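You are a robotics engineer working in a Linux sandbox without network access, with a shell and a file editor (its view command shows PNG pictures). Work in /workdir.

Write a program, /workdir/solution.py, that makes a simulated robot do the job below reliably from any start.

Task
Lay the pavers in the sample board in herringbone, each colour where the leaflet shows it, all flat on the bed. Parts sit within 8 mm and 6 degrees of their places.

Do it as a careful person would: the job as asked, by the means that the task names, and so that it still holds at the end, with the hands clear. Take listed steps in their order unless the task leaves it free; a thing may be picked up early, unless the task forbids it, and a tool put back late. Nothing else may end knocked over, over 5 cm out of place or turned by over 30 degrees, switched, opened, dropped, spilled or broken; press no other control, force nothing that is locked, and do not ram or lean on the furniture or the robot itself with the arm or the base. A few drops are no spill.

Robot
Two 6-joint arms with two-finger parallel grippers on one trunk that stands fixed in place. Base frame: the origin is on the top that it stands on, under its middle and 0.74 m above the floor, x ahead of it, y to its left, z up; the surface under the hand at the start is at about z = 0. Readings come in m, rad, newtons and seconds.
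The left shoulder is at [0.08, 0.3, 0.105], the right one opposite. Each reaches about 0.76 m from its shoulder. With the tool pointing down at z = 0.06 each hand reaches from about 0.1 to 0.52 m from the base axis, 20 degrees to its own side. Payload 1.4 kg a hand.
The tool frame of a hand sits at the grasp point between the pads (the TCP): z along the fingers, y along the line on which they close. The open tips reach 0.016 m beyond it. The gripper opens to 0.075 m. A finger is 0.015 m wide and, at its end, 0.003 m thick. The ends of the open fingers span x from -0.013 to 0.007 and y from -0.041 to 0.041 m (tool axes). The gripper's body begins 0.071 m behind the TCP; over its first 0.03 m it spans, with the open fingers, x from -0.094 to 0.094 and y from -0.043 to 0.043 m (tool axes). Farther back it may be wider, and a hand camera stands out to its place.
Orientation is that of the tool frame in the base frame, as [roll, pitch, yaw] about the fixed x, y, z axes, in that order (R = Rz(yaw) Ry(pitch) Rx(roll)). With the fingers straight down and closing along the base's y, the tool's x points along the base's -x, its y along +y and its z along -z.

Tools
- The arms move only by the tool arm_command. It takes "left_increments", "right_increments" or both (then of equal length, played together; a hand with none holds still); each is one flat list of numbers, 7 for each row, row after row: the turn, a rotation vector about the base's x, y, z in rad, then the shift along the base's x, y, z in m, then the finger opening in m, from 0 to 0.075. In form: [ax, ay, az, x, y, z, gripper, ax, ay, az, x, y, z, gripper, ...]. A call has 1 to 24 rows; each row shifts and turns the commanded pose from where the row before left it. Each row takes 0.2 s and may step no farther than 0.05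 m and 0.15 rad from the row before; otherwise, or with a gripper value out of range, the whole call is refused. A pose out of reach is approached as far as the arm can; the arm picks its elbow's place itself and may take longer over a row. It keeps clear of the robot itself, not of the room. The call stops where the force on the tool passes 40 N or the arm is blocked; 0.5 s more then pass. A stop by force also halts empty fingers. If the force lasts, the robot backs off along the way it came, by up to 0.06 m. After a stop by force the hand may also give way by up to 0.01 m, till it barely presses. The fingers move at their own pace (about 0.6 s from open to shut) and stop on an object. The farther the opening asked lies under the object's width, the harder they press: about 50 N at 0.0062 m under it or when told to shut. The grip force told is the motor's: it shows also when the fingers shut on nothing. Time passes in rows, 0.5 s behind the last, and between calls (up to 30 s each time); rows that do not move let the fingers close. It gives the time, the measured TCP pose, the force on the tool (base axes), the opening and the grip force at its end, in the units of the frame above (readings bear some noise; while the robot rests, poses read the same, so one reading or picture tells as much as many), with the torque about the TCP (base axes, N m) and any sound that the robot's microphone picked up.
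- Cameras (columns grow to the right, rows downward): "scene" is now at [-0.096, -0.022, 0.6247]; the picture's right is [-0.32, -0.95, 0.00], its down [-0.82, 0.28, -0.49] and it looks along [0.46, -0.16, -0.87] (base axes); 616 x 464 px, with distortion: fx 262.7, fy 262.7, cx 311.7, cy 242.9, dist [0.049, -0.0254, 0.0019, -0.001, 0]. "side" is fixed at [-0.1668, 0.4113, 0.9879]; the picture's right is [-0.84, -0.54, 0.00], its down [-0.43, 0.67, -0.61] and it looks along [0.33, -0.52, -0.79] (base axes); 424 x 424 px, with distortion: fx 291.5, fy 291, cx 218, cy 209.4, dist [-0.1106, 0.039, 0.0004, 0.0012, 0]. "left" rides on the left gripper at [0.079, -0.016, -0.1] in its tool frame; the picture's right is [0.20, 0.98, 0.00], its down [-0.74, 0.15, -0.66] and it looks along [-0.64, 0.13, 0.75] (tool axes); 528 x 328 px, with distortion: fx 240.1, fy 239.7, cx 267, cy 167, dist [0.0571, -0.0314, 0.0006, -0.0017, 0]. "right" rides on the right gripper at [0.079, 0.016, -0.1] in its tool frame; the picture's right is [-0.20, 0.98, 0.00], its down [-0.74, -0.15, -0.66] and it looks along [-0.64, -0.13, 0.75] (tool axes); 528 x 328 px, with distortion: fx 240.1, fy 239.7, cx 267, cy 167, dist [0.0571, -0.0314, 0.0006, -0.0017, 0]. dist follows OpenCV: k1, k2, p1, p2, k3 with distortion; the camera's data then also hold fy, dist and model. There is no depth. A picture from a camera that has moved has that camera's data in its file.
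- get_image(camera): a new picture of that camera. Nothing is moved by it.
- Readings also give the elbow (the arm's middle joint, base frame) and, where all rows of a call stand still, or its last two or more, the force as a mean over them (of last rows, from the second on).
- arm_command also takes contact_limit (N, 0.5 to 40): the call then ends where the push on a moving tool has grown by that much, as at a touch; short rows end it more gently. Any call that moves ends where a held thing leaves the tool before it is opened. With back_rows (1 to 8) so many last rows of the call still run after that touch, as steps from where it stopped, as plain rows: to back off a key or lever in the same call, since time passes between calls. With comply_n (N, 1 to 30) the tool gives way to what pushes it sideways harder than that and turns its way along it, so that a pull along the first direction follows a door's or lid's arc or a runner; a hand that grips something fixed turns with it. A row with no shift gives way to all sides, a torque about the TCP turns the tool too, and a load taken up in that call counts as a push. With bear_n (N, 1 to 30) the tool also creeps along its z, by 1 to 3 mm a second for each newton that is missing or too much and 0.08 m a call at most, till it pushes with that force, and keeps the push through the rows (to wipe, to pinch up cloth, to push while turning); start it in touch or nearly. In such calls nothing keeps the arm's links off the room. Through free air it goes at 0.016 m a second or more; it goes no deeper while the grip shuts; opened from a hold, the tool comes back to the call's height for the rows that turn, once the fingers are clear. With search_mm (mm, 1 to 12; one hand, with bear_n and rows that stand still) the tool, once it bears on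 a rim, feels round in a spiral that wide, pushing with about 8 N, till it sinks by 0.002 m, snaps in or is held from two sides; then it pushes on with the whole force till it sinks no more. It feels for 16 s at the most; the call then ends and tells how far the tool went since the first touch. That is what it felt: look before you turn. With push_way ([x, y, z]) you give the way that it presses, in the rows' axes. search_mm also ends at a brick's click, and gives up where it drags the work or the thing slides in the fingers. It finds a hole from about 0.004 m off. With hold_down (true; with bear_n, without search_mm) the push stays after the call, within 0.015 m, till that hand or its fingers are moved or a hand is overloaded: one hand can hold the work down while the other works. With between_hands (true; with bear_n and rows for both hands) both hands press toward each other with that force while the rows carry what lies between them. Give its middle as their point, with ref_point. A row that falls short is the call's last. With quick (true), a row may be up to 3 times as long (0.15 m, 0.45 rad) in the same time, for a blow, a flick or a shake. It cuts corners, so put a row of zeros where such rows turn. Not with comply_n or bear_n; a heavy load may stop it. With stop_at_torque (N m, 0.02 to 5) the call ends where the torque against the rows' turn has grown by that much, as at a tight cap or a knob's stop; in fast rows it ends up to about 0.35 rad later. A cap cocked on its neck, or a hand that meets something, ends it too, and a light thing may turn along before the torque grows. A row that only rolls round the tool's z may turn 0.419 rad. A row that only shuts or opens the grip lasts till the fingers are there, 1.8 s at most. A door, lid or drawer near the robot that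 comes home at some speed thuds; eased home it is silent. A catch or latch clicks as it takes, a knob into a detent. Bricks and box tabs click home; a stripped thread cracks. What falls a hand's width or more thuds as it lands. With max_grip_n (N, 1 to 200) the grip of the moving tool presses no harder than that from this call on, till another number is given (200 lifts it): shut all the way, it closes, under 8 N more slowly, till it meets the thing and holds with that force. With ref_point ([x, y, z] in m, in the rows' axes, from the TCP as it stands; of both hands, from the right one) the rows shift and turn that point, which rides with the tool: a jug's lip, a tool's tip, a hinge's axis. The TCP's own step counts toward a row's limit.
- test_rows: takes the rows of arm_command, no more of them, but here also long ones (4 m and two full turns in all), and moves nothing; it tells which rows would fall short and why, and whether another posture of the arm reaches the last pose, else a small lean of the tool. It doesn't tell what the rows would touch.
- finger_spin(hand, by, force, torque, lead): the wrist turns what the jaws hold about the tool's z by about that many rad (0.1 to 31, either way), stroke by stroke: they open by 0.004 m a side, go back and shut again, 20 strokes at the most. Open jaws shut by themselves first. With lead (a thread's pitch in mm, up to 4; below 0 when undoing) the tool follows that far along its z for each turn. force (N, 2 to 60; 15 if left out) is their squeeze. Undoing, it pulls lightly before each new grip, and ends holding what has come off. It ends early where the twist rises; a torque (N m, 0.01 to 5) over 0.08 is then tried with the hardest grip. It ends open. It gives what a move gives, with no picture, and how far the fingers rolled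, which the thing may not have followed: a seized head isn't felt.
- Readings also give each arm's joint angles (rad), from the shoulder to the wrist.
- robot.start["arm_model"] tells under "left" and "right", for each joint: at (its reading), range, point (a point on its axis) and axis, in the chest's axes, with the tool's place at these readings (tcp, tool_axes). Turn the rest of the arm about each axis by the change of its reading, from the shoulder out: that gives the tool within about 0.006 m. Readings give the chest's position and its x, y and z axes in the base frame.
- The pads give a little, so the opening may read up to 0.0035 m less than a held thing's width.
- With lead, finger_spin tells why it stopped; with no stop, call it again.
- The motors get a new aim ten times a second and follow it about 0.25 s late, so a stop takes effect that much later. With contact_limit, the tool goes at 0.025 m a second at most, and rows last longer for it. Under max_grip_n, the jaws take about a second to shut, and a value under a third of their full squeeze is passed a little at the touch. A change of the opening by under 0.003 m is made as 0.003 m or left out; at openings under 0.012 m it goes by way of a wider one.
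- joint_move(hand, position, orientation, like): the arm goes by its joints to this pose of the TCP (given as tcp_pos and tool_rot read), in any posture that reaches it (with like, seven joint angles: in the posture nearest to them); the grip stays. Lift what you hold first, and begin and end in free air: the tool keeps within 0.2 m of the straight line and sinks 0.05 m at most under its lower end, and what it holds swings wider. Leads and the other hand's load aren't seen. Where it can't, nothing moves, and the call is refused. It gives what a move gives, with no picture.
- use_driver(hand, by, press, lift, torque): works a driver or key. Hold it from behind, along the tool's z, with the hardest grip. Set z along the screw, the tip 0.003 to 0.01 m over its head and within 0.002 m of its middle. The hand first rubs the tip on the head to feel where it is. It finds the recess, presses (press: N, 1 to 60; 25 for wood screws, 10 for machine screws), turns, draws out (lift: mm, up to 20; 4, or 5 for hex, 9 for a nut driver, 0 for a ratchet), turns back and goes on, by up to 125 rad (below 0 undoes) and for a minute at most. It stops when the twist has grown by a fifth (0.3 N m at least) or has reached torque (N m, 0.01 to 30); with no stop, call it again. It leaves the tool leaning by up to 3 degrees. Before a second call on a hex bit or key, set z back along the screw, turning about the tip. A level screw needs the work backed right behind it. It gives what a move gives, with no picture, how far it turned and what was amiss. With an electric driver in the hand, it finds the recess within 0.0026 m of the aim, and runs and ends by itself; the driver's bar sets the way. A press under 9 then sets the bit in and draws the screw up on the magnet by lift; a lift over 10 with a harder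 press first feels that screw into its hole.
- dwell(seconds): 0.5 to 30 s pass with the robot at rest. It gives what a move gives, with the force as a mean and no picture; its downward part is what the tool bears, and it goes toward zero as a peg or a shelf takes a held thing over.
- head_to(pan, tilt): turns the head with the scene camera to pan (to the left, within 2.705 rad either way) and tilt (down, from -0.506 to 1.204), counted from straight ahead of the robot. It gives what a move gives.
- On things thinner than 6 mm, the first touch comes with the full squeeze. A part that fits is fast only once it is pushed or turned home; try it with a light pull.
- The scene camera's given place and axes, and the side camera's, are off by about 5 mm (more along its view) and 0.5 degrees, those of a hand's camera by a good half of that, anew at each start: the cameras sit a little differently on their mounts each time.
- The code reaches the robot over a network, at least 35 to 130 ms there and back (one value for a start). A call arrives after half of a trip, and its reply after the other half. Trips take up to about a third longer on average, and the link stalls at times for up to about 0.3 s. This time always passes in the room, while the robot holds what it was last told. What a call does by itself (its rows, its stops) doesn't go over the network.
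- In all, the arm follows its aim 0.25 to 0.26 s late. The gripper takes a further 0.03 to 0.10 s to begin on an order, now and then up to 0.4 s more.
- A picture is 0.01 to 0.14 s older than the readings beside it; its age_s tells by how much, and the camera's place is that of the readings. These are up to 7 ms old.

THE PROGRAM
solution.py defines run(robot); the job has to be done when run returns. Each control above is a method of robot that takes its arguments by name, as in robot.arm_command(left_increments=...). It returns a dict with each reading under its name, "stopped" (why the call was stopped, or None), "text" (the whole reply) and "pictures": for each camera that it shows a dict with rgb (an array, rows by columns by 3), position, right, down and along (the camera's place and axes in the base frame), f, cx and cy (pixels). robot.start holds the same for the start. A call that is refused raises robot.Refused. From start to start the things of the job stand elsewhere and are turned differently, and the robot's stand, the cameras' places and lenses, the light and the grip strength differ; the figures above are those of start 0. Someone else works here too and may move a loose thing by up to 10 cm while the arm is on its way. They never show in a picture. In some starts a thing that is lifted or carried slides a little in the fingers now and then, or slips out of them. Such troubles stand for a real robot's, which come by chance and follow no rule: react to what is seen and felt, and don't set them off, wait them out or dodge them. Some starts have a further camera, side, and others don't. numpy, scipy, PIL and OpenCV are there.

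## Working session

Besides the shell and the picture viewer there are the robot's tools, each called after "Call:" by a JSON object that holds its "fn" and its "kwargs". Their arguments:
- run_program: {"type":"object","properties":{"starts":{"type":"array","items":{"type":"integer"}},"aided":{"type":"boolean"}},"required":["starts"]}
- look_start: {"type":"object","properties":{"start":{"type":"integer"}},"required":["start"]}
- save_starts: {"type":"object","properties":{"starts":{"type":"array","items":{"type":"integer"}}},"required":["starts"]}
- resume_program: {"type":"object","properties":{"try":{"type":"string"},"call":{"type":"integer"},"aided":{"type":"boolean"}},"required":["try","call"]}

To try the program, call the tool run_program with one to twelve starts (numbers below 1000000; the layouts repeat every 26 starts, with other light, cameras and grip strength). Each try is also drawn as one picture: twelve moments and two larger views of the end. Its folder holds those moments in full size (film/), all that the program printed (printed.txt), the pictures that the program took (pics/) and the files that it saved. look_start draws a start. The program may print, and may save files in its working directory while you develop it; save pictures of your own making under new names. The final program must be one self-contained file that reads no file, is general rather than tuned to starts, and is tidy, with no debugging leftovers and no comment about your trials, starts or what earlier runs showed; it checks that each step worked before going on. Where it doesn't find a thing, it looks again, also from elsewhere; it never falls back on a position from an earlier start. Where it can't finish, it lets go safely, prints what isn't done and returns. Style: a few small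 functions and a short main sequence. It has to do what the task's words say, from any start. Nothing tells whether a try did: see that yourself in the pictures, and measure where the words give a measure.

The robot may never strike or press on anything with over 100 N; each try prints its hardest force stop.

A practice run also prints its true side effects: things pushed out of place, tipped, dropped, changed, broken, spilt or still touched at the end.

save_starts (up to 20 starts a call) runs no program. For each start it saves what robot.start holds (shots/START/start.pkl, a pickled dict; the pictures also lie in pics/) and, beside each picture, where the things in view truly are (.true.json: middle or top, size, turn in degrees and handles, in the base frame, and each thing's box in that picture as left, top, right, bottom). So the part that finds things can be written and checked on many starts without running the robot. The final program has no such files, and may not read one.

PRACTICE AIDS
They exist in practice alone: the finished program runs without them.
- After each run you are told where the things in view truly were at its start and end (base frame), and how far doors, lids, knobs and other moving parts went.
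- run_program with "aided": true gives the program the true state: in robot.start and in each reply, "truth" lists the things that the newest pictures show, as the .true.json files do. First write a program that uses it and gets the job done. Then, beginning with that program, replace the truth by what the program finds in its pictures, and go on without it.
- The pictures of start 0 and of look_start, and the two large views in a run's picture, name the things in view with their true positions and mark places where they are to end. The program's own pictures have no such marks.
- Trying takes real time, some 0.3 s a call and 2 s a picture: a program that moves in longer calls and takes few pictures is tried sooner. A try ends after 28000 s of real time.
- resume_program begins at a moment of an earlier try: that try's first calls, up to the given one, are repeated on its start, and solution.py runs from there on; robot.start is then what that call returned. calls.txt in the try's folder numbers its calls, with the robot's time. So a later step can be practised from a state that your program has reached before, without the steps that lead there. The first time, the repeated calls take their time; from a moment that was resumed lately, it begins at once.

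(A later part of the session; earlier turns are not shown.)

```bash
cd /workdir && cat src/e_plan.py
```

```text
# ---------------------------------------------------------------- planning

GRIP_DEPTH = 0.012
LEANS = np.array([0, 0.15, 0.3, 0.45, 0.6, -0.15, -0.3])  # of the fingers, toward the hand camera
GRASPS = np.array([pose(z=THICK / 2 - GRIP_DEPTH - apply(tool, TIP_CORNERS)[:, 2].min()) @ tool
                   for tool in [DOWN @ pose(pitch=lean) @ pose(*-TIP) for lean in LEANS]])
HAND = np.array([(x, y, -0.085) for x in (-0.095, -0.045, 0.03, 0.1) for y in (-0.045, 0.045)])
# The room that the robot keeps around itself. Balls in the tool frame: middle and radius; rods in
# the base frame (the neck, its foot and the arms' feet): both ends and radius.
HAND_BALLS = np.array([(x, side * y, z, radius) for side in (-1, 1) for x, y, z, radius in [
    (0, 39, 4, 5), (-81, 53, -65, 12), (-16, 32, -54, 30), (-45, 0, -92, 48), (84, 0, -116, 12), (-41, 0, -164, 33)]]) * 1e-3
BODY_RODS = np.array([(40, 0, 0, -156, 0, 500, 27), (0, 0, 0, 0, 0, 28, 58),
                      (60, 228, 32, 60, 372, 32, 49), (60, -228, 32, 60, -372, 32, 49)]) * 1e-3
WRIST_RADIUS, UPPER_ARM_RADIUS = 0.062, 0.055
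HARD_GRASP = 2.0  # above this cost, a paver is first slid elsewhere
HOOK_TILTS, HOOK_SKEWS = (-0.5, -0.3, 0, 0.2, 0.35, 0.5, 0.6, 0.7, 0.8, 0.9, 0.95), np.arange(-4, 5) * 0.3
HOOK_GAP, STROKES = 0.01, (0.03, 0.05, 0.07, 0.09, 0.11, 0.14)
SHANK = np.array([(x, 3 + up / 7, 15 - up) for up in range(0, 40, 2) for x in (8, min(-13, -4 - 0.7 * up))]) * 1e-3
HEEL = np.array([(x, y, -0.054) for x in (-0.094, -0.07) for y in (-0.055, -0.03, 0.03, 0.055)])
FINGER_ROOM = np.array([(x, y, THICK / 2 - GRIP_DEPTH) for x in (-0.015, 0.01) for y in (-0.042, -0.03, 0.03, 0.042)])


def turns(kind, place):
    """The poses in which a paver of this kind fills the same place."""
    return np.array([place @ pose(yaw=yaw) for yaw in np.arange(0, 6, np.pi / 2 if kind == "buff" else np.pi)])


def carried(places, points):
    """Points that ride with each of these poses."""
    return points @ np.swapaxes(places[..., :3, :3], -1, -2) + places[..., None, :3, 3]


def rod_distance(points, a, b):
    along = np.clip(((points - a) * (b - a)).sum(-1) / ((b - a) ** 2).sum(-1), 0, 1)
    return norm(points - a - along[..., None] * (b - a), axis=-1)


def body_room(arm, tools, joints):
    """The room between the hand and the rest of the robot."""
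    shoulder, elbow, wrist = np.split(apply(arm.foot, arm_points(joints)), 3, -2)
    balls, radii = np.concatenate([carried(tools, HAND_BALLS[:, :3]), wrist], -2), [*HAND_BALLS[:, 3], WRIST_RADIUS]
    rods = [(shoulder, elbow, UPPER_ARM_RADIUS), *((rod[:3], rod[3:6], rod[6]) for rod in BODY_RODS)]
    return np.min([(rod_distance(balls, a, b) - radius - radii).min(-1) for a, b, radius in rods], 0)


def strain(world, arm, tools):
    """A cost for tool poses, near joint limits, the robot, tall things and setbacks; infinite out of reach."""
    both = np.array([tools, pose(z=THICK) @ tools])
    joints, hand = arm.joints_for(both), carried(tools, HAND)
    margin, room = np.minimum(joints - LOWEST, HIGHEST - joints).min((0, -1)), body_room(arm, both, joints).min(0)
    cost = (3 * np.maximum(0.25 - margin, 0) + 25 * np.maximum(0.9 - joints[..., 2].min(0), 0) ** 2
            + 15 * blocked_depth(world, hand).max(-1) + 1500 * np.maximum(0.04 - room, 0) ** 2)
    for setback in world.setbacks:
        cost += 2 * np.maximum(1 - norm(hand - apply(setback, HAND), axis=-1).max(-1) / 0.04, 0)
    return np.where((margin > 0.08) & (room > -0.005) & (hand[..., 2].min(-1) > 0.033), cost, np.inf)


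def grasp_costs(world, kind, place, others=None):
    """For each arm, lean and turn: the cost of holding a paver at this place among others."""
    places = turns(kind, place)
    tools = places @ GRASPS[:, None]
    costs = np.array([strain(world, arm, tools) for arm in world.arms]) + abs(LEANS)[:, None] / 2
    if others:
        for points in (carried(places, FINGER_ROOM), carried(tools, HEEL)):
            costs += 300 * np.maximum(0.004 - gap(others, points, 3).min(-1), 0)
    return costs


def best_carry(source, target):
    """From the grasp costs at two places: cost, arm, lean, turn at the source, turn at the target."""
    total = source.min(2) + target.min(2)
    arm, lean = np.unravel_index(total.argmin(), total.shape)
    return total[arm, lean], arm, lean, source[arm, lean].argmin(), target[arm, lean].argmin()


def free_spots(world, paver, others):
    """Places on the table with room for this paver and the fingers."""
    room = np.array([(x, y, 0) for x in np.linspace(-1, 1, 7) for y in np.linspace(-1, 1, 5)]) * [
        paver.half[0] + 0.015, 0.055, 0]
    spots = np.array([pose(x, y, THICK / 2, yaw=yaw) for x in np.arange(0.1, 0.56, 0.03)
                      for y in np.arange(-0.6, 0.61, 0.03) for yaw in np.arange(0, 3, np.pi / 4)])
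    points = carried(spots, room)
    return spots[(gap(others, points).min(1) > 0.005) & (blocked_depth(world, points).max(1) < 0.005)]


def plan_carry(world, kind, slot):
    """The cheapest way to bring a paver of this kind to the slot, or else to where the other hand takes it.
    Gives the arm, the paver, the grasp, the goal and the opening; or None if no paver is easy to grip."""
    at_slot = grasp_costs(world, kind, slot)
    sources = {paver: grasp_costs(world, kind, paver.place, world.others(paver)) for paver in world.of_kind(kind)}
    easiest = min(sources, key=lambda paver: sources[paver].min())
    options = [(*best_carry(at_source, at_slot), paver, slot) for paver, at_source in sources.items()]
    if sources[easiest].min() > HARD_GRASP:
        return None
    if min(option[0] for option in options) > at_slot.min() + 1:
        for spot in free_spots(world, easiest, world.others(easiest)):
            at_spot = grasp_costs(world, kind, spot)
            cost, *first = best_carry(sources[easiest], at_spot)
            options.append((cost + best_carry(at_spot, at_slot)[0] + 0.8, *first, easiest, spot))
    cost, arm, lean, turn, goal_turn, paver, goal = min(options, key=lambda option: option[0])
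    if cost == np.inf:
        raise GiveUp(f"no hand can bring a {kind} paver to its place")
    paver.place = turns(kind, paver.place)[turn]
    return world.arms[arm], paver, GRASPS[lean], turns(kind, goal)[goal_turn], OPEN


def hooks():
    """Tool poses that put the fingers just behind the origin, on the table, for a push along x; with their
    openings and costs. The fingertips face that way squarely, or else the hand stays level."""
    for tilt, skew, roll, square in product(HOOK_TILTS, HOOK_SKEWS, np.arange(4) * np.pi / 2, (True, False)):
        tool, height = pose(pitch=tilt, yaw=skew) @ DOWN @ pose(yaw=roll + square * skew), max(0.006, 0.012 * tilt)
        opening = 0.03 * (square and abs(skew) < 0.5) * round(np.cos(roll) ** 2)
        points = apply(tool, np.vstack(both_fingers(SHANK, opening)))
        x, y, z = points[points[:, 2] - points[:, 2].min() + height < THICK - CHAMFER].T
        behind = pose(-x.max() - HOOK_GAP, -y[x > x.max() - 0.004].mean(), height - z.min())
        yield behind @ tool, opening, 2 * tilt ** 4 + abs(skew) + 0.2 * (not square)


def remoteness(world, place):
    """How far a place lies outside the zone where the hands work easily."""
    from_foot = min(norm(place[:2, 3] - arm.foot[:2, 3]) for arm in world.arms)
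    return max(from_foot - 0.47, 0.2 - from_foot, 0.2 - norm(place[:2, 3]), -place[0, 3], 0)


def push_cost(world, paver, face, length):
    """The cost of what is in the paver's way, and of gripping it where it ends or pushing it on from there."""
    way = np.array([paver.place @ face @ pose(x=x) @ inv(face) for x in np.arange(length, 0, -0.01)])
    outline = np.mgrid[-1:1:5j, -1:1:3j, :1].reshape(3, -1).T * paver.half
    swept, others = carried(way, outline), world.others(paver)
    if gap([world.board], swept).min() < min(0.005, gap([world.board], apply(paver.place, outline)).min() - 0.002):
        return np.inf
    at_end, remote = grasp_costs(world, paver.kind, way[0], others).min(), remoteness(world, way[0])
    if at_end > HARD_GRASP - 0.5:
        at_end = 4 if remote < remoteness(world, paver.place) - 0.02 else 15
    return (at_end + 30 * remote + 4 * length + 100 * blocked_depth(world, swept).max()
            + 3 * (gap(others, swept).min() < 0))


def plan_push(world, kind):
    """The cheapest way to slide a paver of this kind to where it is easier to grip.
    Gives the arm, the paver, the hook in the paver's frame, where that frame goes, and the opening."""
    options, (at_origin, openings, slants) = [], zip(*hooks())
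    for paver, yaw in product(world.of_kind(kind), np.arange(4) * np.pi / 2):
        face = pose(yaw=yaw)
        tools = pose(-abs(face[:3, 0]) @ paver.half, 0, -THICK / 2) @ at_origin
        for length in STROKES:
            cost = push_cost(world, paver, face, length)
            way = np.array([paver.place @ face @ pose(x=x) @ tools for x in np.linspace(0, length + HOOK_GAP, 5)])
            room = np.minimum(gap(world.others(paver), carried(way[0], SHANK), 3).min(1) - 0.003,
                              gap(world.others(paver), carried(way, HAND), 3).min((0, 2)) - 0.012)
            for arm in world.arms:
                costs = cost + 300 * np.maximum(0.004 - room, 0) + strain(world, arm, way[::4]).sum(0) + slants
                best = costs.argmin()
                goal = paver.place @ pose(*face[:3, 0] * (length + HOOK_GAP))
                options.append((costs[best], arm, paver, face @ tools[best], goal, openings[best]))
    cost, *plan = min(options, key=lambda option: option[0])
    if cost == np.inf:
        raise GiveUp(f"no {kind} paver is within reach")
    return plan


def slot_of(step):
    """A step's place in the board's frame."""
    kind, column, row, right, up = step
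    return pose((column - 2.5) * PITCH + right / 1000, (1.5 - row) * PITCH + up / 1000, BED + THICK / 2,
                yaw=np.pi / 2 * (kind == "dark"))


def within(world, paver, slot, walls, joint):
    """The slot shifted to keep a joint from these walls, or midway where there is no room for it."""
    middle, half = slot[:2, 3], abs(slot[:2, :3]) @ paver.half
    low, high = np.full(2, -np.inf), np.full(2, np.inf)
    for wall in walls:
        corners = apply(inv(world.board.place), wall)[:, :2]
        before, after = middle - half - corners.max(0), corners.min(0) - middle - half
        apart = np.maximum(before, after)
        axis = apart.argmax()
        if before[axis] > after[axis]:
            low[axis] = max(low[axis], -before[axis])
        else:
            high[axis] = min(high[axis], after[axis])
    joint = np.minimum(joint, (high - low) / 2)
    return pose(*np.clip(0, low + joint, high - joint)) @ slot


def way_in(world, paver, slot):
    """Where the paver passes the tops of the laid ones, where it passes the rim, and where it is let go."""
    pavers = [laid.corners() for laid in world.laid]
    rim = [apply(world.board.place, middle + CORNERS * size) for middle, size, _, _ in world.board.boxes[:4]]
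    aims = [slot]
    for walls, joint in ((pavers + rim, 0.0008), (rim, 0.0008), (rim, 0.003), (pavers + rim, 0.0002),
                         (rim, 0.0012), (pavers, 0.003)):
        aims.append(within(world, paver, aims[-1], walls, joint))
    return [world.board.place @ aims[k] for k in (6, 5, 2)]
```

```bash
cd /workdir && cat src/f_steps.py src/z_debug.py
```

```text
# ---------------------------------------------------------------- picking and laying

GOOD_FIT, POOR_FIT, IN_PLACE, STEEP = 0.55, 0.4, 0.007, 1.0
HOLD_DOUBT = np.diag([0.003, 0.0003, 0.003, 0.005, 0.05, 0.003])  # it can only slide along the pads


def find_hold(world, arm, view):
    """The held paver stays where it was in the hand unless the picture clearly shows that it slid."""
    paver, scene = arm.held, world.scene() + [arm.held]
    paver.place = view.place @ arm.hold
    still = align(view, scene, {paver: planar(0, 0)}, (4,))[paver]
    if align(view, scene, {paver: HOLD_DOUBT}, (20, 4, 4))[paver] > still + 0.15:
        arm.hold = inv(view.place) @ paver.place
    view.paint(view.usable, apply(view.place @ arm.hold, CORNERS * paver.half), 0)


def look(world, arm, doubt):
    """Steer by a picture: find the held paver in the hand, and the hand among the things in doubt."""
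    view, before = arm.picture(), {thing: thing.place for thing in doubt}
    if arm.held:
        find_hold(world, arm, view)
    doubt = {view: arm.doubt()[0], **doubt}
    fits = align(view, world.scene(), doubt, (48, 12, 4, 4) if abs(doubt[view]).max() > 0.01 else (12, 4, 4))
    found = max(fits.values()) > GOOD_FIT
    if found:
        arm.learn(view.place, doubt[view])
    for thing, place in before.items():
        thing.place, thing.doubt = (thing.place, doubt[thing]) if found else (place, thing.doubt)
    if arm.held:
        arm.held.place = arm.place() @ arm.hold
    return fits if found else None


def look_at_board(world, arm):
    """Steer by the board and the laid pavers; those near the fingers may have been nudged."""
    doubt = {world.board: planar(0, 0)}
    for paver in world.laid:
        nudge = 0.0006 if gap([paver], arm.place()[:3, 3]) < 0.065 else 0.0002
        doubt[paver] = np.linalg.qr(np.hstack([paver.doubt, planar(nudge, 10 * nudge)]).T, mode="r").T
    return look(world, arm, doubt)


def look_for(world, arm, paver, lowest=0):
    """Search for a paver near where it was, from above and then from farther back. False if it is not seen."""
    arm.lift()
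    arm.set_grip(OPEN)
    best = 0, paver.place
    for least, enough in ((lowest, SURE_FIT), (lowest, GOOD_FIT), (0, POOR_FIT)):
        look_at_board(world, arm)
        for found in fallen_poses(world, arm.picture(), paver, least):
            best = max(best, found, key=lambda pair: pair[0])
            if best[0] > SURE_FIT:
                break
        if best[0] > enough:
            paver.place = best[1]
            return True
        arm.go(pose(*0.035 * arm.place()[:2, 0], 0.01) @ arm.place())
    return False


def next_plan(world, kind, slot):
    """A carry, or a push that makes one possible, for which there is room with the other arm aside."""
    for _ in range(60):
        arm, paver, grasp, goal, _ = plan = plan_carry(world, kind, slot) or plan_push(world, kind)
        arm.partner.park(PARKED)
        refused = [tool for tool in (paver.place @ grasp, goal @ grasp) if not arm.can_reach(tool)]
        if not refused:
            return plan
        world.setbacks += refused
    raise GiveUp(f"the robot's own body is in the way to the {kind} pavers")


def reach_down(world, arm, paver, grasp, stages):
    """Bring the tool to a pose in the paver's frame, steering by the paver. False if that fails.
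    The arm cannot rise by a little, so where it gets too low it comes down anew."""
    going = arm.travel(paver.place @ grasp) and look(world, arm, {paver: planar(0.01, 0.06)})
    for rise, near in stages:
        for attempt in range(7):
            going = (going and arm.go(pose(z=rise) @ paver.place @ grasp, 0.008)
                     and look(world, arm, {paver: planar(0.001, 0.02)}))
            error = untwist(inv(paver.place) @ pose(z=-rise) @ arm.place() @ pose(*TIP) @ inv(grasp @ pose(*TIP)))
            off = (abs(error) / [0.003, 0.004, near, 0.045, 0.07, 0.06]).max()
            if off < 1 + 0.25 * attempt:
                break
            going = going and (error[2] > -near or arm.go(pose(z=0.015) @ arm.place(), 0.008))
        else:
            going = False
    if not going:
        world.setbacks.append(paver.place @ grasp)
    return bool(going)


def push(world, arm, paver, hook, goal, opening):
    """Set the fingertips down behind the paver and slide it along the table."""
    arm.picture()
    arm.grip, stroke = opening, apply(inv(paver.place), goal[:3, 3])
    if reach_down(world, arm, paver, hook, [(0.025, 0.004)]):
        first = paver.place
        for share in [0, *np.linspace(0, 1, int(norm(stroke) / 0.025) + 2)]:
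            if not arm.go(first @ pose(*share * stroke) @ hook, 0.007):
                break
            paver.place = first @ pose(*stroke * max(share - HOOK_GAP / norm(stroke), 0))
        world.setbacks.append(first @ hook)


def pick(world, arm, paver, grasp):
    """Grip the paver by its top edge and lift it. False if it is not there."""
    arm.grip = OPEN
    if not reach_down(world, arm, paver, grasp, [(0.02, 0.005), (0, 0.0015)]):
        return False
    arm.set_grip(0)
    if not arm.holding():
        world.setbacks.append(paver.place @ grasp)
        arm.set_grip(OPEN)
        return False
    along, _, depth, _, pitch, _ = untwist(inv(grasp) @ inv(paver.place) @ arm.place())
    arm.held, arm.hold = paver, inv(grasp @ pose(along, 0, depth, pitch=pitch))
    world.loose.remove(paver)
    arm.lift()
    view = arm.picture()
    paver.place = view.place @ arm.hold
    align(view, world.scene() + [paver], {paver: HOLD_DOUBT + spatial(0.001, 0.01)}, (20, 4, 4))
    arm.hold = inv(view.place) @ paver.place
    return True


def release(arm):
    """Let go of the paver and lift the hand clear."""
    arm.held = None
    arm.set_grip(WIDTH + 0.007)
    arm.lift()
    arm.set_grip(OPEN)


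def set_down(world, arm, spot):
    """Put the held paver on the table. False if it is not seen to lie there."""
    paver, tool = arm.held, spot @ inv(arm.hold)
    arm.travel(tool)
    find_hold(world, arm, arm.picture())
    for rise in (0.02, 0.005):
        arm.go(pose(z=rise) @ spot @ inv(arm.hold), 0.006)
    paver.place = flat(arm.place() @ arm.hold, 0)
    world.loose.append(paver)
    release(arm)
    return bool(look(world, arm, {paver: planar(0.003, 0.04)}))


def put_aside(world, arm):
    """Put the held paver on the free spot that is easiest to reach."""
    arm.lift()
    spots = free_spots(world, arm.held, world.scene())
    spots = np.vstack([spots, spots @ pose(yaw=np.pi)])
    return set_down(world, arm, spots[strain(world, arm, spots @ inv(arm.hold)).argmin()])


def bottom(paver):
    return paver.corners()[:, 2].min()


def miss(paver, goal):
    """How far the paver's lower corners are from those of the goal, seen from above."""
    corners = CORNERS[::2] * paver.half
    return min(abs(apply(paver.place, corners) - apply(turn, corners))[:, :2].max()
               for turn in turns(paver.kind, goal))


def lower_to(world, arm, aim, height):
    """Move the held paver over the aim, with its bottom at this height, and look where it got to."""
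    return arm.go(flat(aim, height) @ inv(arm.hold), 0.002) and look_at_board(world, arm)


def insert(world, arm, slot):
    """One try at lowering the held paver into its slot. True once it is in.
    It is steered to its aim just above the laid pavers, above the rim, and as deep as the fingers allow."""
    paver = arm.held
    for stage, (gate, patience) in enumerate(((LAID_TOP + 0.004, 4), (RIM_TOP + 0.003, 3), (BED + 0.002, 2))):
        while patience:
            tips = apply(inv(arm.hold), both_fingers(TIP_CORNERS, WIDTH))[..., 2].min() + THICK / 2
            aim, was = way_in(world, paver, slot)[stage], bottom(paver)
            floor = max(gate, LAID_TOP - tips) if stage else gate
            if was < floor + 0.002 and miss(paver, aim) < 0.0012:
                break
            height = max(floor, was - 0.006) if stage else max(floor, (was + floor) / 2 - 0.003)
            if not lower_to(world, arm, aim, min(height, was + 0.003 * (stage == 0))):
                return False
            patience -= bottom(paver) > was - 0.001
        if bottom(paver) > floor + 0.003:
            return False
    return True


def lay(world, arm, slot):
    """Lower the held paver into the slot, given in the board's frame, and let go. False if it is still held."""
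    tool = world.board.place @ slot @ inv(arm.hold)
    if arm.travel(tool):
        for _ in range(3):
            if look_at_board(world, arm) and insert(world, arm, slot):
                release(arm)
                return True
            arm.lift()
    world.setbacks.append(tool)
    return False


def feel_to(world, arm, point):
    """Shift the fingertips to a point over the board, and look where they got to."""
    arm.go(pose(*point - arm.tip()) @ arm.place(), 0.004)
    look_at_board(world, arm)


def tamp(world, arm, paver):
    """Press on the paver's top. True if the fingertips get as low as on a paver that lies on the bed."""
    arm.set_grip(0.03)
    for _ in range(2):
        feel_to(world, arm, [*paver.place[:2, 3], LAID_TOP - 0.004])
        low = arm.tip()[2] < LAID_TOP + 0.0045
        if low:
            break
    arm.lift()
    return low


def seated(world, arm, paver, slot):
    """Look at the paver and press on it; if it lies in the slot and on the bed, it counts as laid."""
    paver.place, paver.doubt = flat(paver.place, BED), planar(0.0015, 0.02)
    world.laid.append(paver)
    fits = look_at_board(world, arm)
    if fits and fits[paver] > POOR_FIT and miss(paver, world.board.place @ slot) < IN_PLACE and tamp(world, arm, paver):
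        return True
    world.laid.remove(paver)
    return False


def stand_over(world, arm, point):
    """Bring the shut fingers above a point, as upright as they can work there."""
    arm.set_grip(0)
    tools = np.array([pose(*point, *tilt) @ pose(*-arm.tip()) @ arm.place()
                      for tilt in product((-0.25, 0, 0.25), repeat=2)])
    arm.travel(tools[(strain(world, arm, tools) + 10 * tools[:, 2, 2]).argmin()])
    look_at_board(world, arm)


def sweep(world, arm, paver, first, last):
    """Bring the fingertips down beside the paver to one point, and push on to another."""
    for point in ([*first[:2], max(paver.corners()[:, 2]) + 0.008], first, first, last, last):
        feel_to(world, arm, point)


def topple(world, arm, paver):
    """Push a paver that stands on its side over onto its sole."""
    way = -np.r_[paver.place[:2, 2], 0] / norm(paver.place[:2, 2])
    top = np.r_[paver.place[:2, 3], max(paver.corners()[:, 2]) - 0.01]
    stand_over(world, arm, top - 0.035 * way)
    sweep(world, arm, paver, top - 0.035 * way, top + 0.015 * way)
    paver.place = flat(pose(*0.035 * way) @ paver.place, 0)


def nudge(world, arm, paver, goal):
    """Push the paver toward the goal at the side that stands out or up the most."""
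    corners, sides = paver.corners()[::2], []
    for axis, sign in product((0, 1), (-1, 1)):
        way = sign * goal[:3, axis]
        out = (corners - goal[:3, 3]) @ way - paver.half[axis]
        ends = np.argsort(out)[2:]
        sides.append((out.max() + corners[ends, 2].mean(), way, corners[ends], out[ends]))
    _, way, edge, out = max(sides, key=lambda side: side[0])
    share = min(0.5 + (out[1] - out[0]) / 0.016, 0.85)
    spot, excess = (np.average(ends, 0, [1 - share, share]) for ends in (edge, out))
    stand_over(world, arm, [*(spot + 0.01 * way)[:2], RIM_TOP])
    reach = -(np.vstack(both_fingers(TIP_OUTLINE[1:4], 0)) - TIP) @ arm.place()[:3, :3].T @ way
    first = spot + way * (reach.max() + 0.006)
    last = first - way * (0.006 + excess + 0.007 * (edge[:, 2].mean() > BED + 0.004))
    trail = np.linspace(first, last, 4)[:, None] + 0.008 * CORNERS[::2]
    first[2] = last[2] = max(ground(world.scene(), trail.reshape(-1, 3)).max(), RIM_TOP) + 0.004
    sweep(world, arm, paver, first, last)
    paver.place = pose(*-way * max(out.mean(), 0)) @ paver.place


def recover(world, arm, paver, slot):
    """Find a paver that was pushed, fell or did not sink in. Near its slot it is worked in,
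    elsewhere it is left to be picked. False if it is not seen."""
    goal, lowest = world.board.place @ slot, 0
    world.loose = [other for other in world.loose if other is not paver]
    for _ in range(10):
        if not look_for(world, arm, paver, lowest):
            return False
        seems_in, lowest = not lowest and miss(paver, goal) < 0.012, 0
        if tilt_of(paver.place) > STEEP:
            topple(world, arm, paver)
        elif seems_in and seated(world, arm, paver, slot):
            return True
        elif seems_in and miss(paver, goal) < IN_PLACE:
            lowest = BED + THICK / 2 + 0.003
        elif (gap([world.board], apply(paver.place, paver.points)).min() > -0.004
              or grasp_costs(world, paver.kind, paver.place, world.scene()).min() < 1):
            world.loose.append(paver)
            return True
        else:
            nudge(world, arm, paver, goal)
    raise GiveUp(f"a {paver.kind} paver does not sink into its place")


def carry(world, arm, paver, grasp, goal, slot):
    """Bring the paver to the goal, which is the slot or on the table. False if it has to be looked for."""
    try:
        if not pick(world, arm, paver, grasp):
            return False
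        if goal[2, 3] < BED + THICK / 4:
            return set_down(world, arm, goal)
        if lay(world, arm, inv(world.board.place) @ goal):
            return seated(world, arm, paver, slot)
        put_aside(world, arm)
        survey(world)
        return True
    except Slipped:
        arm.held, paver.place = None, arm.place() @ arm.hold
        return False


def advance(world, kind, slot):
    """One action toward filling the slot. Unless it ends as planned, see where the paver is."""
    arm, paver, grasp, goal, opening = next_plan(world, kind, world.board.place @ slot)
    if opening < OPEN:
        push(world, arm, paver, grasp, goal, opening)
    elif carry(world, arm, paver, grasp, goal, slot):
        return
    if not recover(world, arm, paver, slot) or any(
            gap([other], paver.corners()).min() < 0.012 for other in world.loose if other is not paver):
        survey(world)


def find(world, kind):
    """If no loose paver of this kind is known, look again: from the head, then from the hands."""
    for _ in range(2):
        if not world.of_kind(kind):
            survey(world)
        if not world.of_kind(kind):
            search(world, kind)
    if not world.of_kind(kind):
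        raise GiveUp(f"no {kind} paver is to be seen")


def fill(world, step):
    """Bring a paver of the step's colour into the step's slot."""
    kind, count = step[0], len(world.laid)
    for _ in range(20):
        find(world, kind)
        advance(world, kind, slot_of(step))
        if len(world.laid) > count:
            return
    raise GiveUp(f"no {kind} paver could be brought to its place")


def run(robot):
    world = World(robot)
    try:
        survey(world)
        for step in PATTERN:
            fill(world, step)
    except (GiveUp, robot.Refused) as reason:
        print(f"Not done: {reason}; {len(world.laid)} of {len(PATTERN)} pavers are laid.")
    for arm in world.arms:
        with suppress(Slipped):
            if arm.held:
                put_aside(world, arm)
        arm.held = None
        arm.park(PARKED)


# ================= development harness (not part of the final program)
import pickle,time,os,sys,traceback
np.set_printoptions(precision=1,suppress=True,linewidth=200,formatter={'float':lambda v:'%5.1f'%v})
_L=[];_O=[];_S={'n':0,'clock':0,'truth':[],'pic':0};_ev=[]
def _log(*a):
    _O.append('%4d %6.1f '%(_S['n'],_S['clock'])+' '.join(str(x) for x in a))
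def _say(*a): _log('!!',*a);_ev.append('%d:'%_S['n']+' '.join(str(x) for x in a))
class _R:
    def __init__(s,r): s.r=r;s.start=r.start;s.Refused=r.Refused;_L.append(('start',{},r.start))
    def __getattr__(s,n):
        def f(**k):
            o=getattr(s.r,n)(**k);_S['n']+=1;_S['clock']=o.get('clock',_S['clock'])
            if o.get('truth'): _S['truth']=o['truth']
            if n=='test_rows': _log('  test',[str(v)[:100] for a,v in o.items() if 'short' in a])
            _L.append((n,k,{a:b for a,b in o.items() if a!='text'}))
            if o.get('stopped'): _say('STOP',o['stopped'].split(':',1)[-1][:60])
            for a in o:
                if n!='test_rows' and ('reach' in a or 'short' in a) or 'sound' in a or 'heard' in a: _say(a[:10],str(o[a])[:120])
            return o
        return f
def _ov(view,scene,things):
    im=view.rgb.astype(np.uint8)[...,::-1].copy();im[view.usable==0]=im[view.usable==0]//4*3+np.uint8([30,0,0])
    im=cv2.resize(im,None,fx=2,fy=2,interpolation=cv2.INTER_CUBIC)
    try:
        for p in visible_edges(view,scene,things)[2]: cv2.circle(im,tuple(np.round(((p+.5)*2-.5)*4).astype(int)),4,(0,255,0),-1,cv2.LINE_AA,2)
    except Exception: pass
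    return im
def _u(T): e=untwist(T);return np.r_[e[:3]*1e3,np.degrees(e[3:])]
_align=align
def align(view,scene,doubt,*a,**k):
    import copy
    p0={m:m.place for m in doubt};d0=dict(doubt);idx={id(t):i for i,t in enumerate(scene)}
    r=_align(view,scene,doubt,*a,**k)
    if not np.allclose(view.mount,np.eye(4)):
        th=list(r);_log('  align','cam' if view in doubt else 'held',_u(inv(p0[view if view in doubt else th[0]])@(view if view in doubt else th[0]).place),' '.join('%.2f'%x for x in r.values()),'sd',norm(doubt[view if view in doubt else th[0]],axis=1)*[1e3,1e3,1e3,57,57,57])
        if a!=((4,),): cv2.imwrite('ov%04d%s.jpg'%(_S['n'],'c' if view in doubt else 'h'),_ov(view,scene,th),[1,80])
        _A.append(dict(n=_S['n'],mount=view.mount,place=p0.get(view,view.place),after=view.place,usable=np.packbits(view.usable),scene=[(t.kind,p0.get(t,t.place),d0.get(t),t.place) for t in scene],cam=d0.get(view),args=a))
    return r
_A=[]
def _wrap(name,pre=None,post=None,owner=None):
    g=globals();f=getattr(owner,name,None) if owner else g.get(name)
    if f is None: return
    def w(*a,**k):
        if pre: pre(*a,**k)
        r=f(*a,**k)
        if post: post(r,*a,**k)
        return r
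    setattr(owner,name,w) if owner else g.__setitem__(name,w)
def _desc(t): return '%s(%.3f,%.3f,%.3f,%.0f)'%(t.kind,*t.place[:3,3],np.degrees(np.arctan2(t.place[1,0],t.place[0,0])))
def _post_survey(r,w,*a,**k):
    _say('survey',len(w.loose),'+',len(w.laid));_log(*[_desc(t) for t in w.scene() if t not in w.laid]);cv2.imwrite('clear%04d.png'%_S['n'],np.uint8(w.clear*255)[::-1,::-1])
_wrap('survey',post=_post_survey)
_wrap('fill',pre=lambda w,s:_log('==== FILL',len(w.laid)+1,s))
def _pre_pick(w,arm,p,g,*a): _log('pick',arm.side,_desc(p),'lean %.2f'%np.arcsin(g[0,2]*-1),'q',np.degrees(arm.joints_for(p.place@g)))
_wrap('pick',pre=_pre_pick,post=lambda r,w,arm,*a:_log('picked hold',_u(inv(arm.hold)@pose(*TIP)@inv(DOWN)),'tips',np.median(arm.tip_shifts,0)*1e3 if arm.tip_shifts else None,'bias',np.degrees(arm.bias[:6]),arm.bias[6:9]*1e3) if r else _say('pick failed'))
_wrap('set_down',post=lambda r,*a:_log('relay') if r else _say('relay',r))
_wrap('push',pre=lambda w,arm,p,h,st,op:(_say('push'),_log('push',arm.side,_desc(p),'to',st[:2,3]*1e3,'tilt %.0f'%np.degrees(np.arccos(-h[2,2])),op,'q',np.degrees(arm.joints_for(p.place@h)))))
_wrap('can_reach',owner=Arm,post=lambda r,*a:None if r else _say('refused'))
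def _true(p):
    try:
        T=_S['truth'];t=min([t for t in T if 'paver' in t['name']],key=lambda t:norm(np.subtract(t['centre'],p.place[:3,3])));return 'true(%.3f,%.3f,%.3f,%.0f,tilt %d)'%(*t['centre'],t['yaw'],t['tilt'])
    except Exception: return ''
_wrap('feel_to',post=lambda r,w,arm,pt:(_h.update(felt=arm.tip()[2],F=_L[-2][2].get(arm.side+'_contact_force')),_log('  feel',np.array(pt)*1e3,'at',arm.tip()*1e3,_h['F'])))
_wrap('tamp',post=lambda r,w,arm,p:(_log('tamp',r,'%.1f'%((_h['felt']-LAID_TOP)*1e3),_h['F'],_true(p)),None if r else _say('HIGH %.1f'%((_h['felt']-LAID_TOP)*1e3))))
_wrap('seated',post=lambda r,w,arm,p,s:(_log('laid',r,_laid(w),'miss %.1f'%(miss(p,w.board.place@s)*1e3)),None if r else _say('not seated')))
_fallen=fallen_poses
def fallen_poses(w,v,p,lo):
    for r in _fallen(w,v,p,lo):
        q=new_paver(p.kind,r[1]);_log('fallen %.2f'%r[0],_desc(q),'tilt %.0f'%np.degrees(tilt_of(q.place)),_true(q),lo);yield r
_wrap('topple',pre=lambda *a:_say('topple'))
_wrap('recover',post=lambda r,*a:_say('recover',r))
_wrap('nudge',pre=lambda *a:_say('nudge'))
_wrap('search',post=lambda r,w,k:_say('search',len(w.loose)))
_wrap('go',owner=Arm,post=lambda r,arm,pl,*a:_log('  go',r,'tip',apply(arm.place(),TIP)*1e3,'err',(apply(arm.place(),TIP)-apply(pl,TIP))*1e3,'F',_L[-1][2].get(arm.side+'_contact_force')))
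def _post_lower(r,w,arm,aim,bottom,*a,**k):
    if not r: return _say('lower: lost',arm.opening)
    B=w.board.place;M=inv(B)@arm.held.place;A=inv(B)@aim;e=_u(M@inv(A));e[:2]=(M-A)[:2,3]*1e3;e[2]=(M[2,3]-THICK/2)*1e3
    _log('lower %.0f'%(bottom*1e3),'err',e,'miss %.1f'%(miss(arm.held,aim)*1e3),'aim',A[:2,3]*1e3,'lag',np.round((arm.command-arm.joints)*1e3).astype(int).tolist())
_h={}
_wrap('find_hold',pre=lambda w,arm,v:_h.update(h=arm.hold),post=lambda r,w,arm,v:None if arm.hold is _h['h'] else (_say if norm((inv(_h['h'])@arm.hold)[2,3])>.003 else _log)('slid',_u(inv(_h['h'])@arm.hold)[[2,4]]))
_wrap('lower_to',post=_post_lower)
_wrap('insert',post=lambda r,*a:None if r else _say('insert',r))
def _nom(i): k,c,r=PATTERN[i][:3];return slot_of((k,c,r,0,0))
def _laid(w):
    out=[]
    for i,p in enumerate(w.laid):
        M=inv(w.board.place)@p.place;d=(M[:2,3]-_nom(i)[:2,3])*1e3;y=(np.degrees(np.arctan2(M[1,0],M[0,0]))+45)%90-45;out.append('%.1f,%.1f,%.1f'%(*d,y))
    return ' | '.join(out)
_wrap('lay',post=lambda r,w,*a:None if r else _say('lay failed'))
_run=run
def run(robot):
    t0=time.process_time()
    try: _run(_R(robot))
    except Exception: _say('CRASH',traceback.format_exc()[-900:])
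    finally:
        open('trace.txt','w').write('\n'.join(_O)+'\n')
        for n,k,o in _L[1:]:
            if 'pictures' in o: o['pictures']={c:dict(p) for c,p in o['pictures'].items()}
        pickle.dump(_L,open('log.pkl','wb'));pickle.dump(_A,open('align.pkl','wb'))
        print('cpu %.0f;'%(time.process_time()-t0),'; '.join(e[:70] for e in _ev)[:900])
```

```bash
cd /workdir && awk '$1>=20 && $1<=75' runs/026_start23/trace.txt | cut -c1-220; echo; awk '$1>=398 && $1<=425' runs/026_start7/trace.txt | cut -c1-220
```

```text
  24   32.8 !! survey 14 + 0
  24   32.8 board(0.373,-0.217,0.000,-97) red(0.060,0.142,0.013,26) dark(0.432,-0.558,0.013,35) dark(0.118,-0.590,0.013,53) red(0.319,0.272,0.013,44) red(0.261,-0.522,0.013,4) buff(0.126,-0.167,0.013,-12) red(0.344,0.009
  24   32.8 ==== FILL 1 ('buff', 0, 0, -0.5, 0.3)
  25   32.8   test []
  26   32.8   test []
  26   32.8 pick right buff(0.258,-0.688,0.013,-10) lean -0.15 q [-61.4  39.5  72.0  63.2   6.7  51.3]
  30   52.2   align cam [  3.2 -12.6   0.1  -0.2  -2.6   0.2] 0.92 sd [  8.5   8.3   1.7   1.1   0.7   2.0]
  32   55.0   go True tip [261.0 -684.4  34.8] err [ -1.1  -0.3  -0.5] F [0.3, -0.5, 1.5]
  33   55.0   align cam [  0.8   0.6   0.3  -0.2  -0.3   0.0] 0.92 sd [  1.1   1.1   0.5   0.8   0.5   1.0]
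  34   56.7   go True tip [261.0 -684.1  15.2] err [ -1.1   0.0  -0.2] F [0.2, -0.4, 0.3]
  35   56.7   align cam [  0.4   0.2  -0.0  -0.2  -0.4  -0.0] 0.89 sd [  0.8   0.8   0.4   0.6   0.4   0.8]
  39   61.9   align held [  0.8  -0.9  -0.6  -0.9   0.1   0.6] 0.91 sd [  0.4   0.2   0.5   0.6   0.6   0.5]
  39   61.9 picked hold [ -1.9   0.9   3.3   0.8  -7.8  -0.6] tips [ -3.3   0.4   3.4] bias [ -1.1  -0.1  -0.4  -1.0   2.5   0.7] [ -7.4  -4.7  -2.4]
  43   69.8   align held [  0.0   0.0   0.0   0.0  -0.0  -0.0] 0.62 sd [  0.0   0.0   0.0   0.0   0.0   0.0]
  43   69.8   align held [  0.1   0.0  -0.1  -0.1  -0.2  -0.0] 0.62 sd [  0.6   0.2   0.6   0.3   0.7   0.2]
  43   69.8   align cam [  9.7   4.1  -6.5  -0.8  -1.7   4.5] 0.90 sd [  1.4   0.6   2.1   0.4   0.6   0.2]
  43   69.8   go False tip [460.4 -91.7 103.3] err [ -2.0   6.6  27.7] F None
  43   69.8 !! lower: lost 0.0496
  43   69.8 !! insert False
  46   72.7   align held [  0.0   0.0   0.0  -0.0   0.0  -0.0] 0.78 sd [  0.0   0.0   0.0   0.0   0.0   0.0]
  46   72.7   align held [ -0.2  -0.0   0.2  -0.0   0.1  -0.0] 0.80 sd [  0.4   0.2   0.5   0.3   0.6   0.2]
  46   72.7   align cam [ -0.6  -3.4   0.6   0.3  -0.1   0.2] 0.90 sd [  1.0   0.5   1.6   0.3   0.5   0.1]
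  46   72.7   go False tip [476.7 -86.5 111.6] err [ 14.3  11.8  32.9] F None
  46   72.7 !! lower: lost 0.0496
  46   72.7 !! insert False
  49   75.5   align held [  0.0  -0.0  -0.0  -0.0   0.0  -0.0] 0.82 sd [  0.0   0.0   0.0   0.0   0.0   0.0]
  49   75.5   align held [ -0.3   0.0   0.3  -0.1   0.3  -0.0] 0.84 sd [  0.4   0.2   0.5   0.3   0.6   0.2]
  49   75.5   align cam [  2.3   1.7   0.2  -0.1   0.0  -0.1] 0.91 sd [  0.8   0.4   1.5   0.3   0.4   0.1]
  49   75.5   go False tip [486.6 -82.0 116.9] err [ 24.2  16.3  36.2] F None
  49   75.5 !! lower: lost 0.0496
  49   75.5 !! insert False
  51   77.9 !! lay failed
  58   87.8   align held [  0.0  -0.0   0.0   0.0   0.0   0.0] 0.88 sd [  0.0   0.0   0.0   0.0   0.0   0.0]
  58   87.8   align held [ -0.2   0.0   0.2  -0.1   0.1  -0.0] 0.88 sd [  0.4   0.2   0.5   0.3   0.6   0.2]
  59   90.0   go True tip [158.1 -90.2  35.7] err [ -0.0   0.5  -0.1] F [-0.1, 0.9, -0.8]
  60   91.6   go True tip [158.7 -90.1  21.3] err [  0.6   0.6   0.5] F [0.3, -0.9, 0.1]
  65   96.8   align cam [ -3.7   0.2  -1.8   0.2   0.2  -0.4] 0.91 sd [  2.8   2.7   0.9   0.8   0.7   0.9]
  65   96.8 relay

 398  517.6   align cam [  0.3  -0.3   0.2  -0.0  -0.1  -0.0] 0.89 sd [  0.7   0.7   0.3   0.4   0.2   0.5]
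 402  522.9   align held [  0.4  -0.8  -0.3  -0.9   0.3  -0.1] 0.82 sd [  0.2   0.2   0.3   0.5   0.2   0.2]
 402  522.9 picked hold [  0.2   0.7   4.4   0.9 -16.7  -0.0] tips [ -3.4   1.5   3.4] bias [  1.1   0.2  -0.0   1.5  -1.4   1.5] [  6.7   7.8   1.7]
 406  530.4   align held [ -0.0   0.0   0.0   0.0   0.0   0.0] 0.69 sd [  0.0   0.0   0.0   0.0   0.0   0.0]
 406  530.4   align held [ -0.0  -0.0   0.1  -0.1  -0.8  -0.0] 0.85 sd [  0.2   0.1   0.3   0.3   0.2   0.1]
 406  530.4 slid [  0.1  -0.8]
 406  530.4   align cam [ 16.4   4.9  14.9  -1.9   3.5   0.5] 0.91 0.87 0.39 0.88 0.75 0.76 0.54 0.66 sd [  0.4   0.3   0.2   0.1   0.1   0.1]
 407  533.0   go True tip [437.2  60.3  49.9] err [  4.9   4.6  -6.7] F [0.8, 0.4, -2.9]
 408  533.0   align held [  0.0   0.0   0.0  -0.0   0.0   0.0] 0.85 sd [  0.0   0.0   0.0   0.0   0.0   0.0]
 408  533.0   align held [ -0.0   0.0   0.0  -0.1   0.1  -0.0] 0.85 sd [  0.2   0.1   0.3   0.3   0.2   0.1]
 408  533.0   align cam [ -1.0   1.3  -1.0  -0.5  -0.5  -0.4] 0.25 0.00 0.07 0.08 0.17 0.45 0.05 0.10 sd [  0.5   0.4   0.4   0.1   0.1   0.1]
 408  533.0 !! lower: lost 0.0497
 408  533.0 !! insert False
 411  536.4   align held [  0.0  -0.0   0.0   0.0  -0.0   0.0] 0.73 sd [  0.0   0.0   0.0   0.0   0.0   0.0]
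 411  536.4   align held [  0.4  -0.1  -0.4  -0.1  -0.4  -0.0] 0.75 sd [  0.3   0.2   0.3   0.3   0.3   0.1]
 411  536.4   align cam [ -0.8   0.5   0.6  -0.4  -1.0  -1.0] 0.37 0.00 0.08 0.20 0.23 0.38 0.03 0.08 sd [  0.5   0.4   0.6   0.2   0.1   0.2]
 414  539.6   align held [  0.0   0.0   0.0  -0.0  -0.0   0.0] 0.73 sd [  0.0   0.0   0.0   0.0   0.0   0.0]
 414  539.6   align held [  0.1  -0.0  -0.2  -0.1   0.2  -0.0] 0.73 sd [  0.2   0.1   0.3   0.3   0.3   0.1]
 414  539.6   align cam [ -1.6  -0.2   0.2  -0.3  -1.1  -1.2] 0.36 0.00 0.03 0.21 0.16 0.34 0.07 0.11 sd [  0.6   0.5   0.5   0.2   0.2   0.2]
 416  542.7 !! lay failed
 422  555.1   align held [  0.0   0.0   0.0   0.0   0.0   0.0] 0.86 sd [  0.0   0.0   0.0   0.0   0.0   0.0]
 422  555.1   align held [  0.2   0.0  -0.1  -0.1  -0.1   0.0] 0.87 sd [  0.2   0.1   0.3   0.3   0.2   0.1]
 424  558.9   go True tip [101.3 -509.2  36.2] err [  1.1   0.1  -0.6] F [-1.4, 0.6, -1.7]
 425  560.5   go True tip [100.7 -510.1  22.4] err [  0.5  -0.8   0.6] F [0.7, -0.1, -1.4]
```

```bash
cd /workdir && python - <<'E'
import cv2,numpy as np
ims=[cv2.imread(f'runs/026_start7/ov{n:04d}c.jpg') for n in (406,408,411,414)]
cv2.imwrite('/tmp/a.png',cv2.resize(np.vstack([np.hstack(ims[:2]),np.hstack(ims[2:])]),None,fx=.75,fy=.75,interpolation=cv2.INTER_AREA))
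E
awk '$1>=380 && $1<=398' runs/026_start7/trace.txt | cut -c1-220; awk '$1>=425 && $1<=500' runs/026_start7/trace.txt | cut -c1-220 | grep -v 'align held'
```

```text
 380  492.8   go True tip [368.7 241.1  38.4] err [ -0.2  -0.4   3.8] F [-1.2, 0.1, 3.9]
 381  492.8   align cam [  0.4   0.5  -0.3   0.1   0.2   0.1] 0.83 0.00 0.00 0.00 0.30 0.88 0.89 0.91 sd [  0.1   0.2   0.2   0.1   0.1   0.1]
 381  492.8   feel [368.9 241.5  33.0] at [368.3 241.7  37.1] [-1.2, 0.1, 3.9]
 383  496.1 tamp True 0.1 [-1.2, 0.1, 3.9] true(0.371,0.229,0.025,175,tilt 0)
 383  496.1 laid True -0.9,-0.7,-0.5 | -2.1,0.0,-0.4 | 1.0,-0.6,-0.5 | 0.8,1.1,-0.4 | 0.2,0.8,-0.5 | 1.4,-0.8,-0.0 | -2.0,-0.4,-0.2 miss 2.7
 383  496.1 ==== FILL 8 ('red', 1.5, 2, -1.7, 2.0)
 386  502.3   test []
 387  502.3   test []
 387  502.3 pick right red(0.556,-0.329,0.013,24) lean -0.30 q [ -6.3  45.3  61.9  55.6   9.9  26.3]
 391  511.3   align cam [ -1.3  -2.4  -1.7   0.2  -0.3   0.0] 0.92 sd [  5.1   5.2   1.9   0.8   0.8   1.0]
 393  514.6   go True tip [555.3 -323.3  42.9] err [  3.4   0.7   6.3] F [0.3, 0.1, 1.9]
 394  514.6   align cam [  0.4   0.6   0.2  -0.2  -0.1  -0.0] 0.88 sd [  1.0   1.0   0.4   0.6   0.3   0.7]
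 395  516.0   go True tip [548.1 -323.4  30.3] err [ -3.8   0.6  -6.3] F [-0.2, -0.1, 1.1]
 396  516.0   align cam [ -0.7   0.1  -0.3  -0.2  -0.1   0.0] 0.89 sd [  0.7   0.8   0.4   0.5   0.2   0.6]
 397  517.6   go True tip [552.0 -324.6  16.9] err [  0.5  -0.3   0.3] F [0.8, 0.3, 1.0]
 398  517.6   align cam [  0.3  -0.3   0.2  -0.0  -0.1  -0.0] 0.89 sd [  0.7   0.7   0.3   0.4   0.2   0.5]
 425  560.5   go True tip [100.7 -510.1  22.4] err [  0.5  -0.8   0.6] F [0.7, -0.1, -1.4]
 430  566.2   align cam [ -0.1  -0.4  -5.0   0.4  -1.0   0.2] 0.91 sd [  2.6   2.8   1.1   0.8   0.5   0.9]
 430  566.2 relay
 454  600.5 !! survey 7 + 7
 454  600.5 board(0.410,0.110,0.000,85) buff(0.176,0.227,0.013,40) buff(0.438,-0.323,0.013,57) red(0.094,-0.508,0.013,2) dark(0.394,0.618,0.013,4) dark(0.306,-0.341,0.013,158) red(0.579,0.387,0.013,140) red(0.163,-0.325,
 455  600.5   test []
 456  600.5   test []
 456  600.5 pick right red(0.094,-0.508,0.013,2) lean -0.00 q [-72.5  -8.2 133.2  51.0   1.4  72.3]
 460  621.4   align cam [  0.7   0.8  -1.7   0.6  -0.9   0.1] 0.91 sd [  4.9   5.0   0.6   0.6   0.4   1.1]
 462  624.9   go True tip [ 97.8 -511.2  34.0] err [ -1.0   1.4  -0.5] F [0.3, -0.3, 0.8]
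 463  624.9   align cam [ -0.4   0.2   0.3   0.1  -0.3  -0.1] 0.91 sd [  1.0   1.0   0.4   0.5   0.3   0.8]
 464  626.7   go True tip [ 99.3 -513.9  15.8] err [  0.6  -1.2   1.3] F [-0.8, 0.0, 0.6]
 465  626.7   align cam [ -0.5   0.1   0.2   0.1  -0.2  -0.0] 0.91 sd [  0.8   0.8   0.3   0.5   0.2   0.7]
 469  632.0 picked hold [  1.4   0.5   3.0   0.1  -0.4   0.2] tips [ -3.4   1.5   3.4] bias [  0.8   1.0  -0.0   2.3  -0.8   1.4] [  4.6   5.5   0.1]
 475  644.8   go True tip [100.4 -88.0  35.6] err [ -1.0   1.5   0.1] F [-0.4, 0.1, -1.2]
 476  646.4   go True tip [101.5 -88.7  22.0] err [  0.1   0.8   1.5] F [-1.3, 0.3, -1.1]
 481  652.0   align cam [ -0.2  -0.0  -0.1  -0.3  -1.3  -0.2] 0.91 sd [  2.7   2.8   0.6   0.8   0.5   1.0]
 481  652.0 relay
 485  660.7   test []
 486  660.7   test []
 486  660.7 pick left red(0.100,-0.089,0.013,-1) lean -0.15 q [-81.6  31.0  86.1  61.8   5.9  82.2]
 491  672.7   align cam [  3.4  -1.9   3.5  -0.2  -0.1   0.2] 0.92 sd [  5.5   5.1   1.1   0.8   0.4   1.0]
 492  674.7   go True tip [110.5 -81.3  37.5] err [  3.4   0.8   2.2] F [0.1, 0.6, 1.5]
 493  674.7   align cam [  0.2  -0.6   0.2  -0.1  -0.1   0.0] 0.91 sd [  1.0   1.0   0.4   0.6   0.3   0.7]
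 494  676.1   go True tip [108.3 -82.8  36.9] err [  1.2  -0.7   1.6] F [-0.1, 0.2, 0.1]
 495  676.1   align cam [ -1.1   0.2   0.4  -0.1  -0.0  -0.1] 0.91 sd [  0.7   0.8   0.3   0.5   0.2   0.6]
 496  677.9   go True tip [108.2 -81.3  14.9] err [  2.1   1.0  -0.4] F [0.5, 0.2, 0.2]
 497  677.9   align cam [ -0.4   0.0  -0.0   0.0  -0.2   0.0] 0.91 sd [  0.8   0.8   0.3   0.4   0.2   0.6]
```

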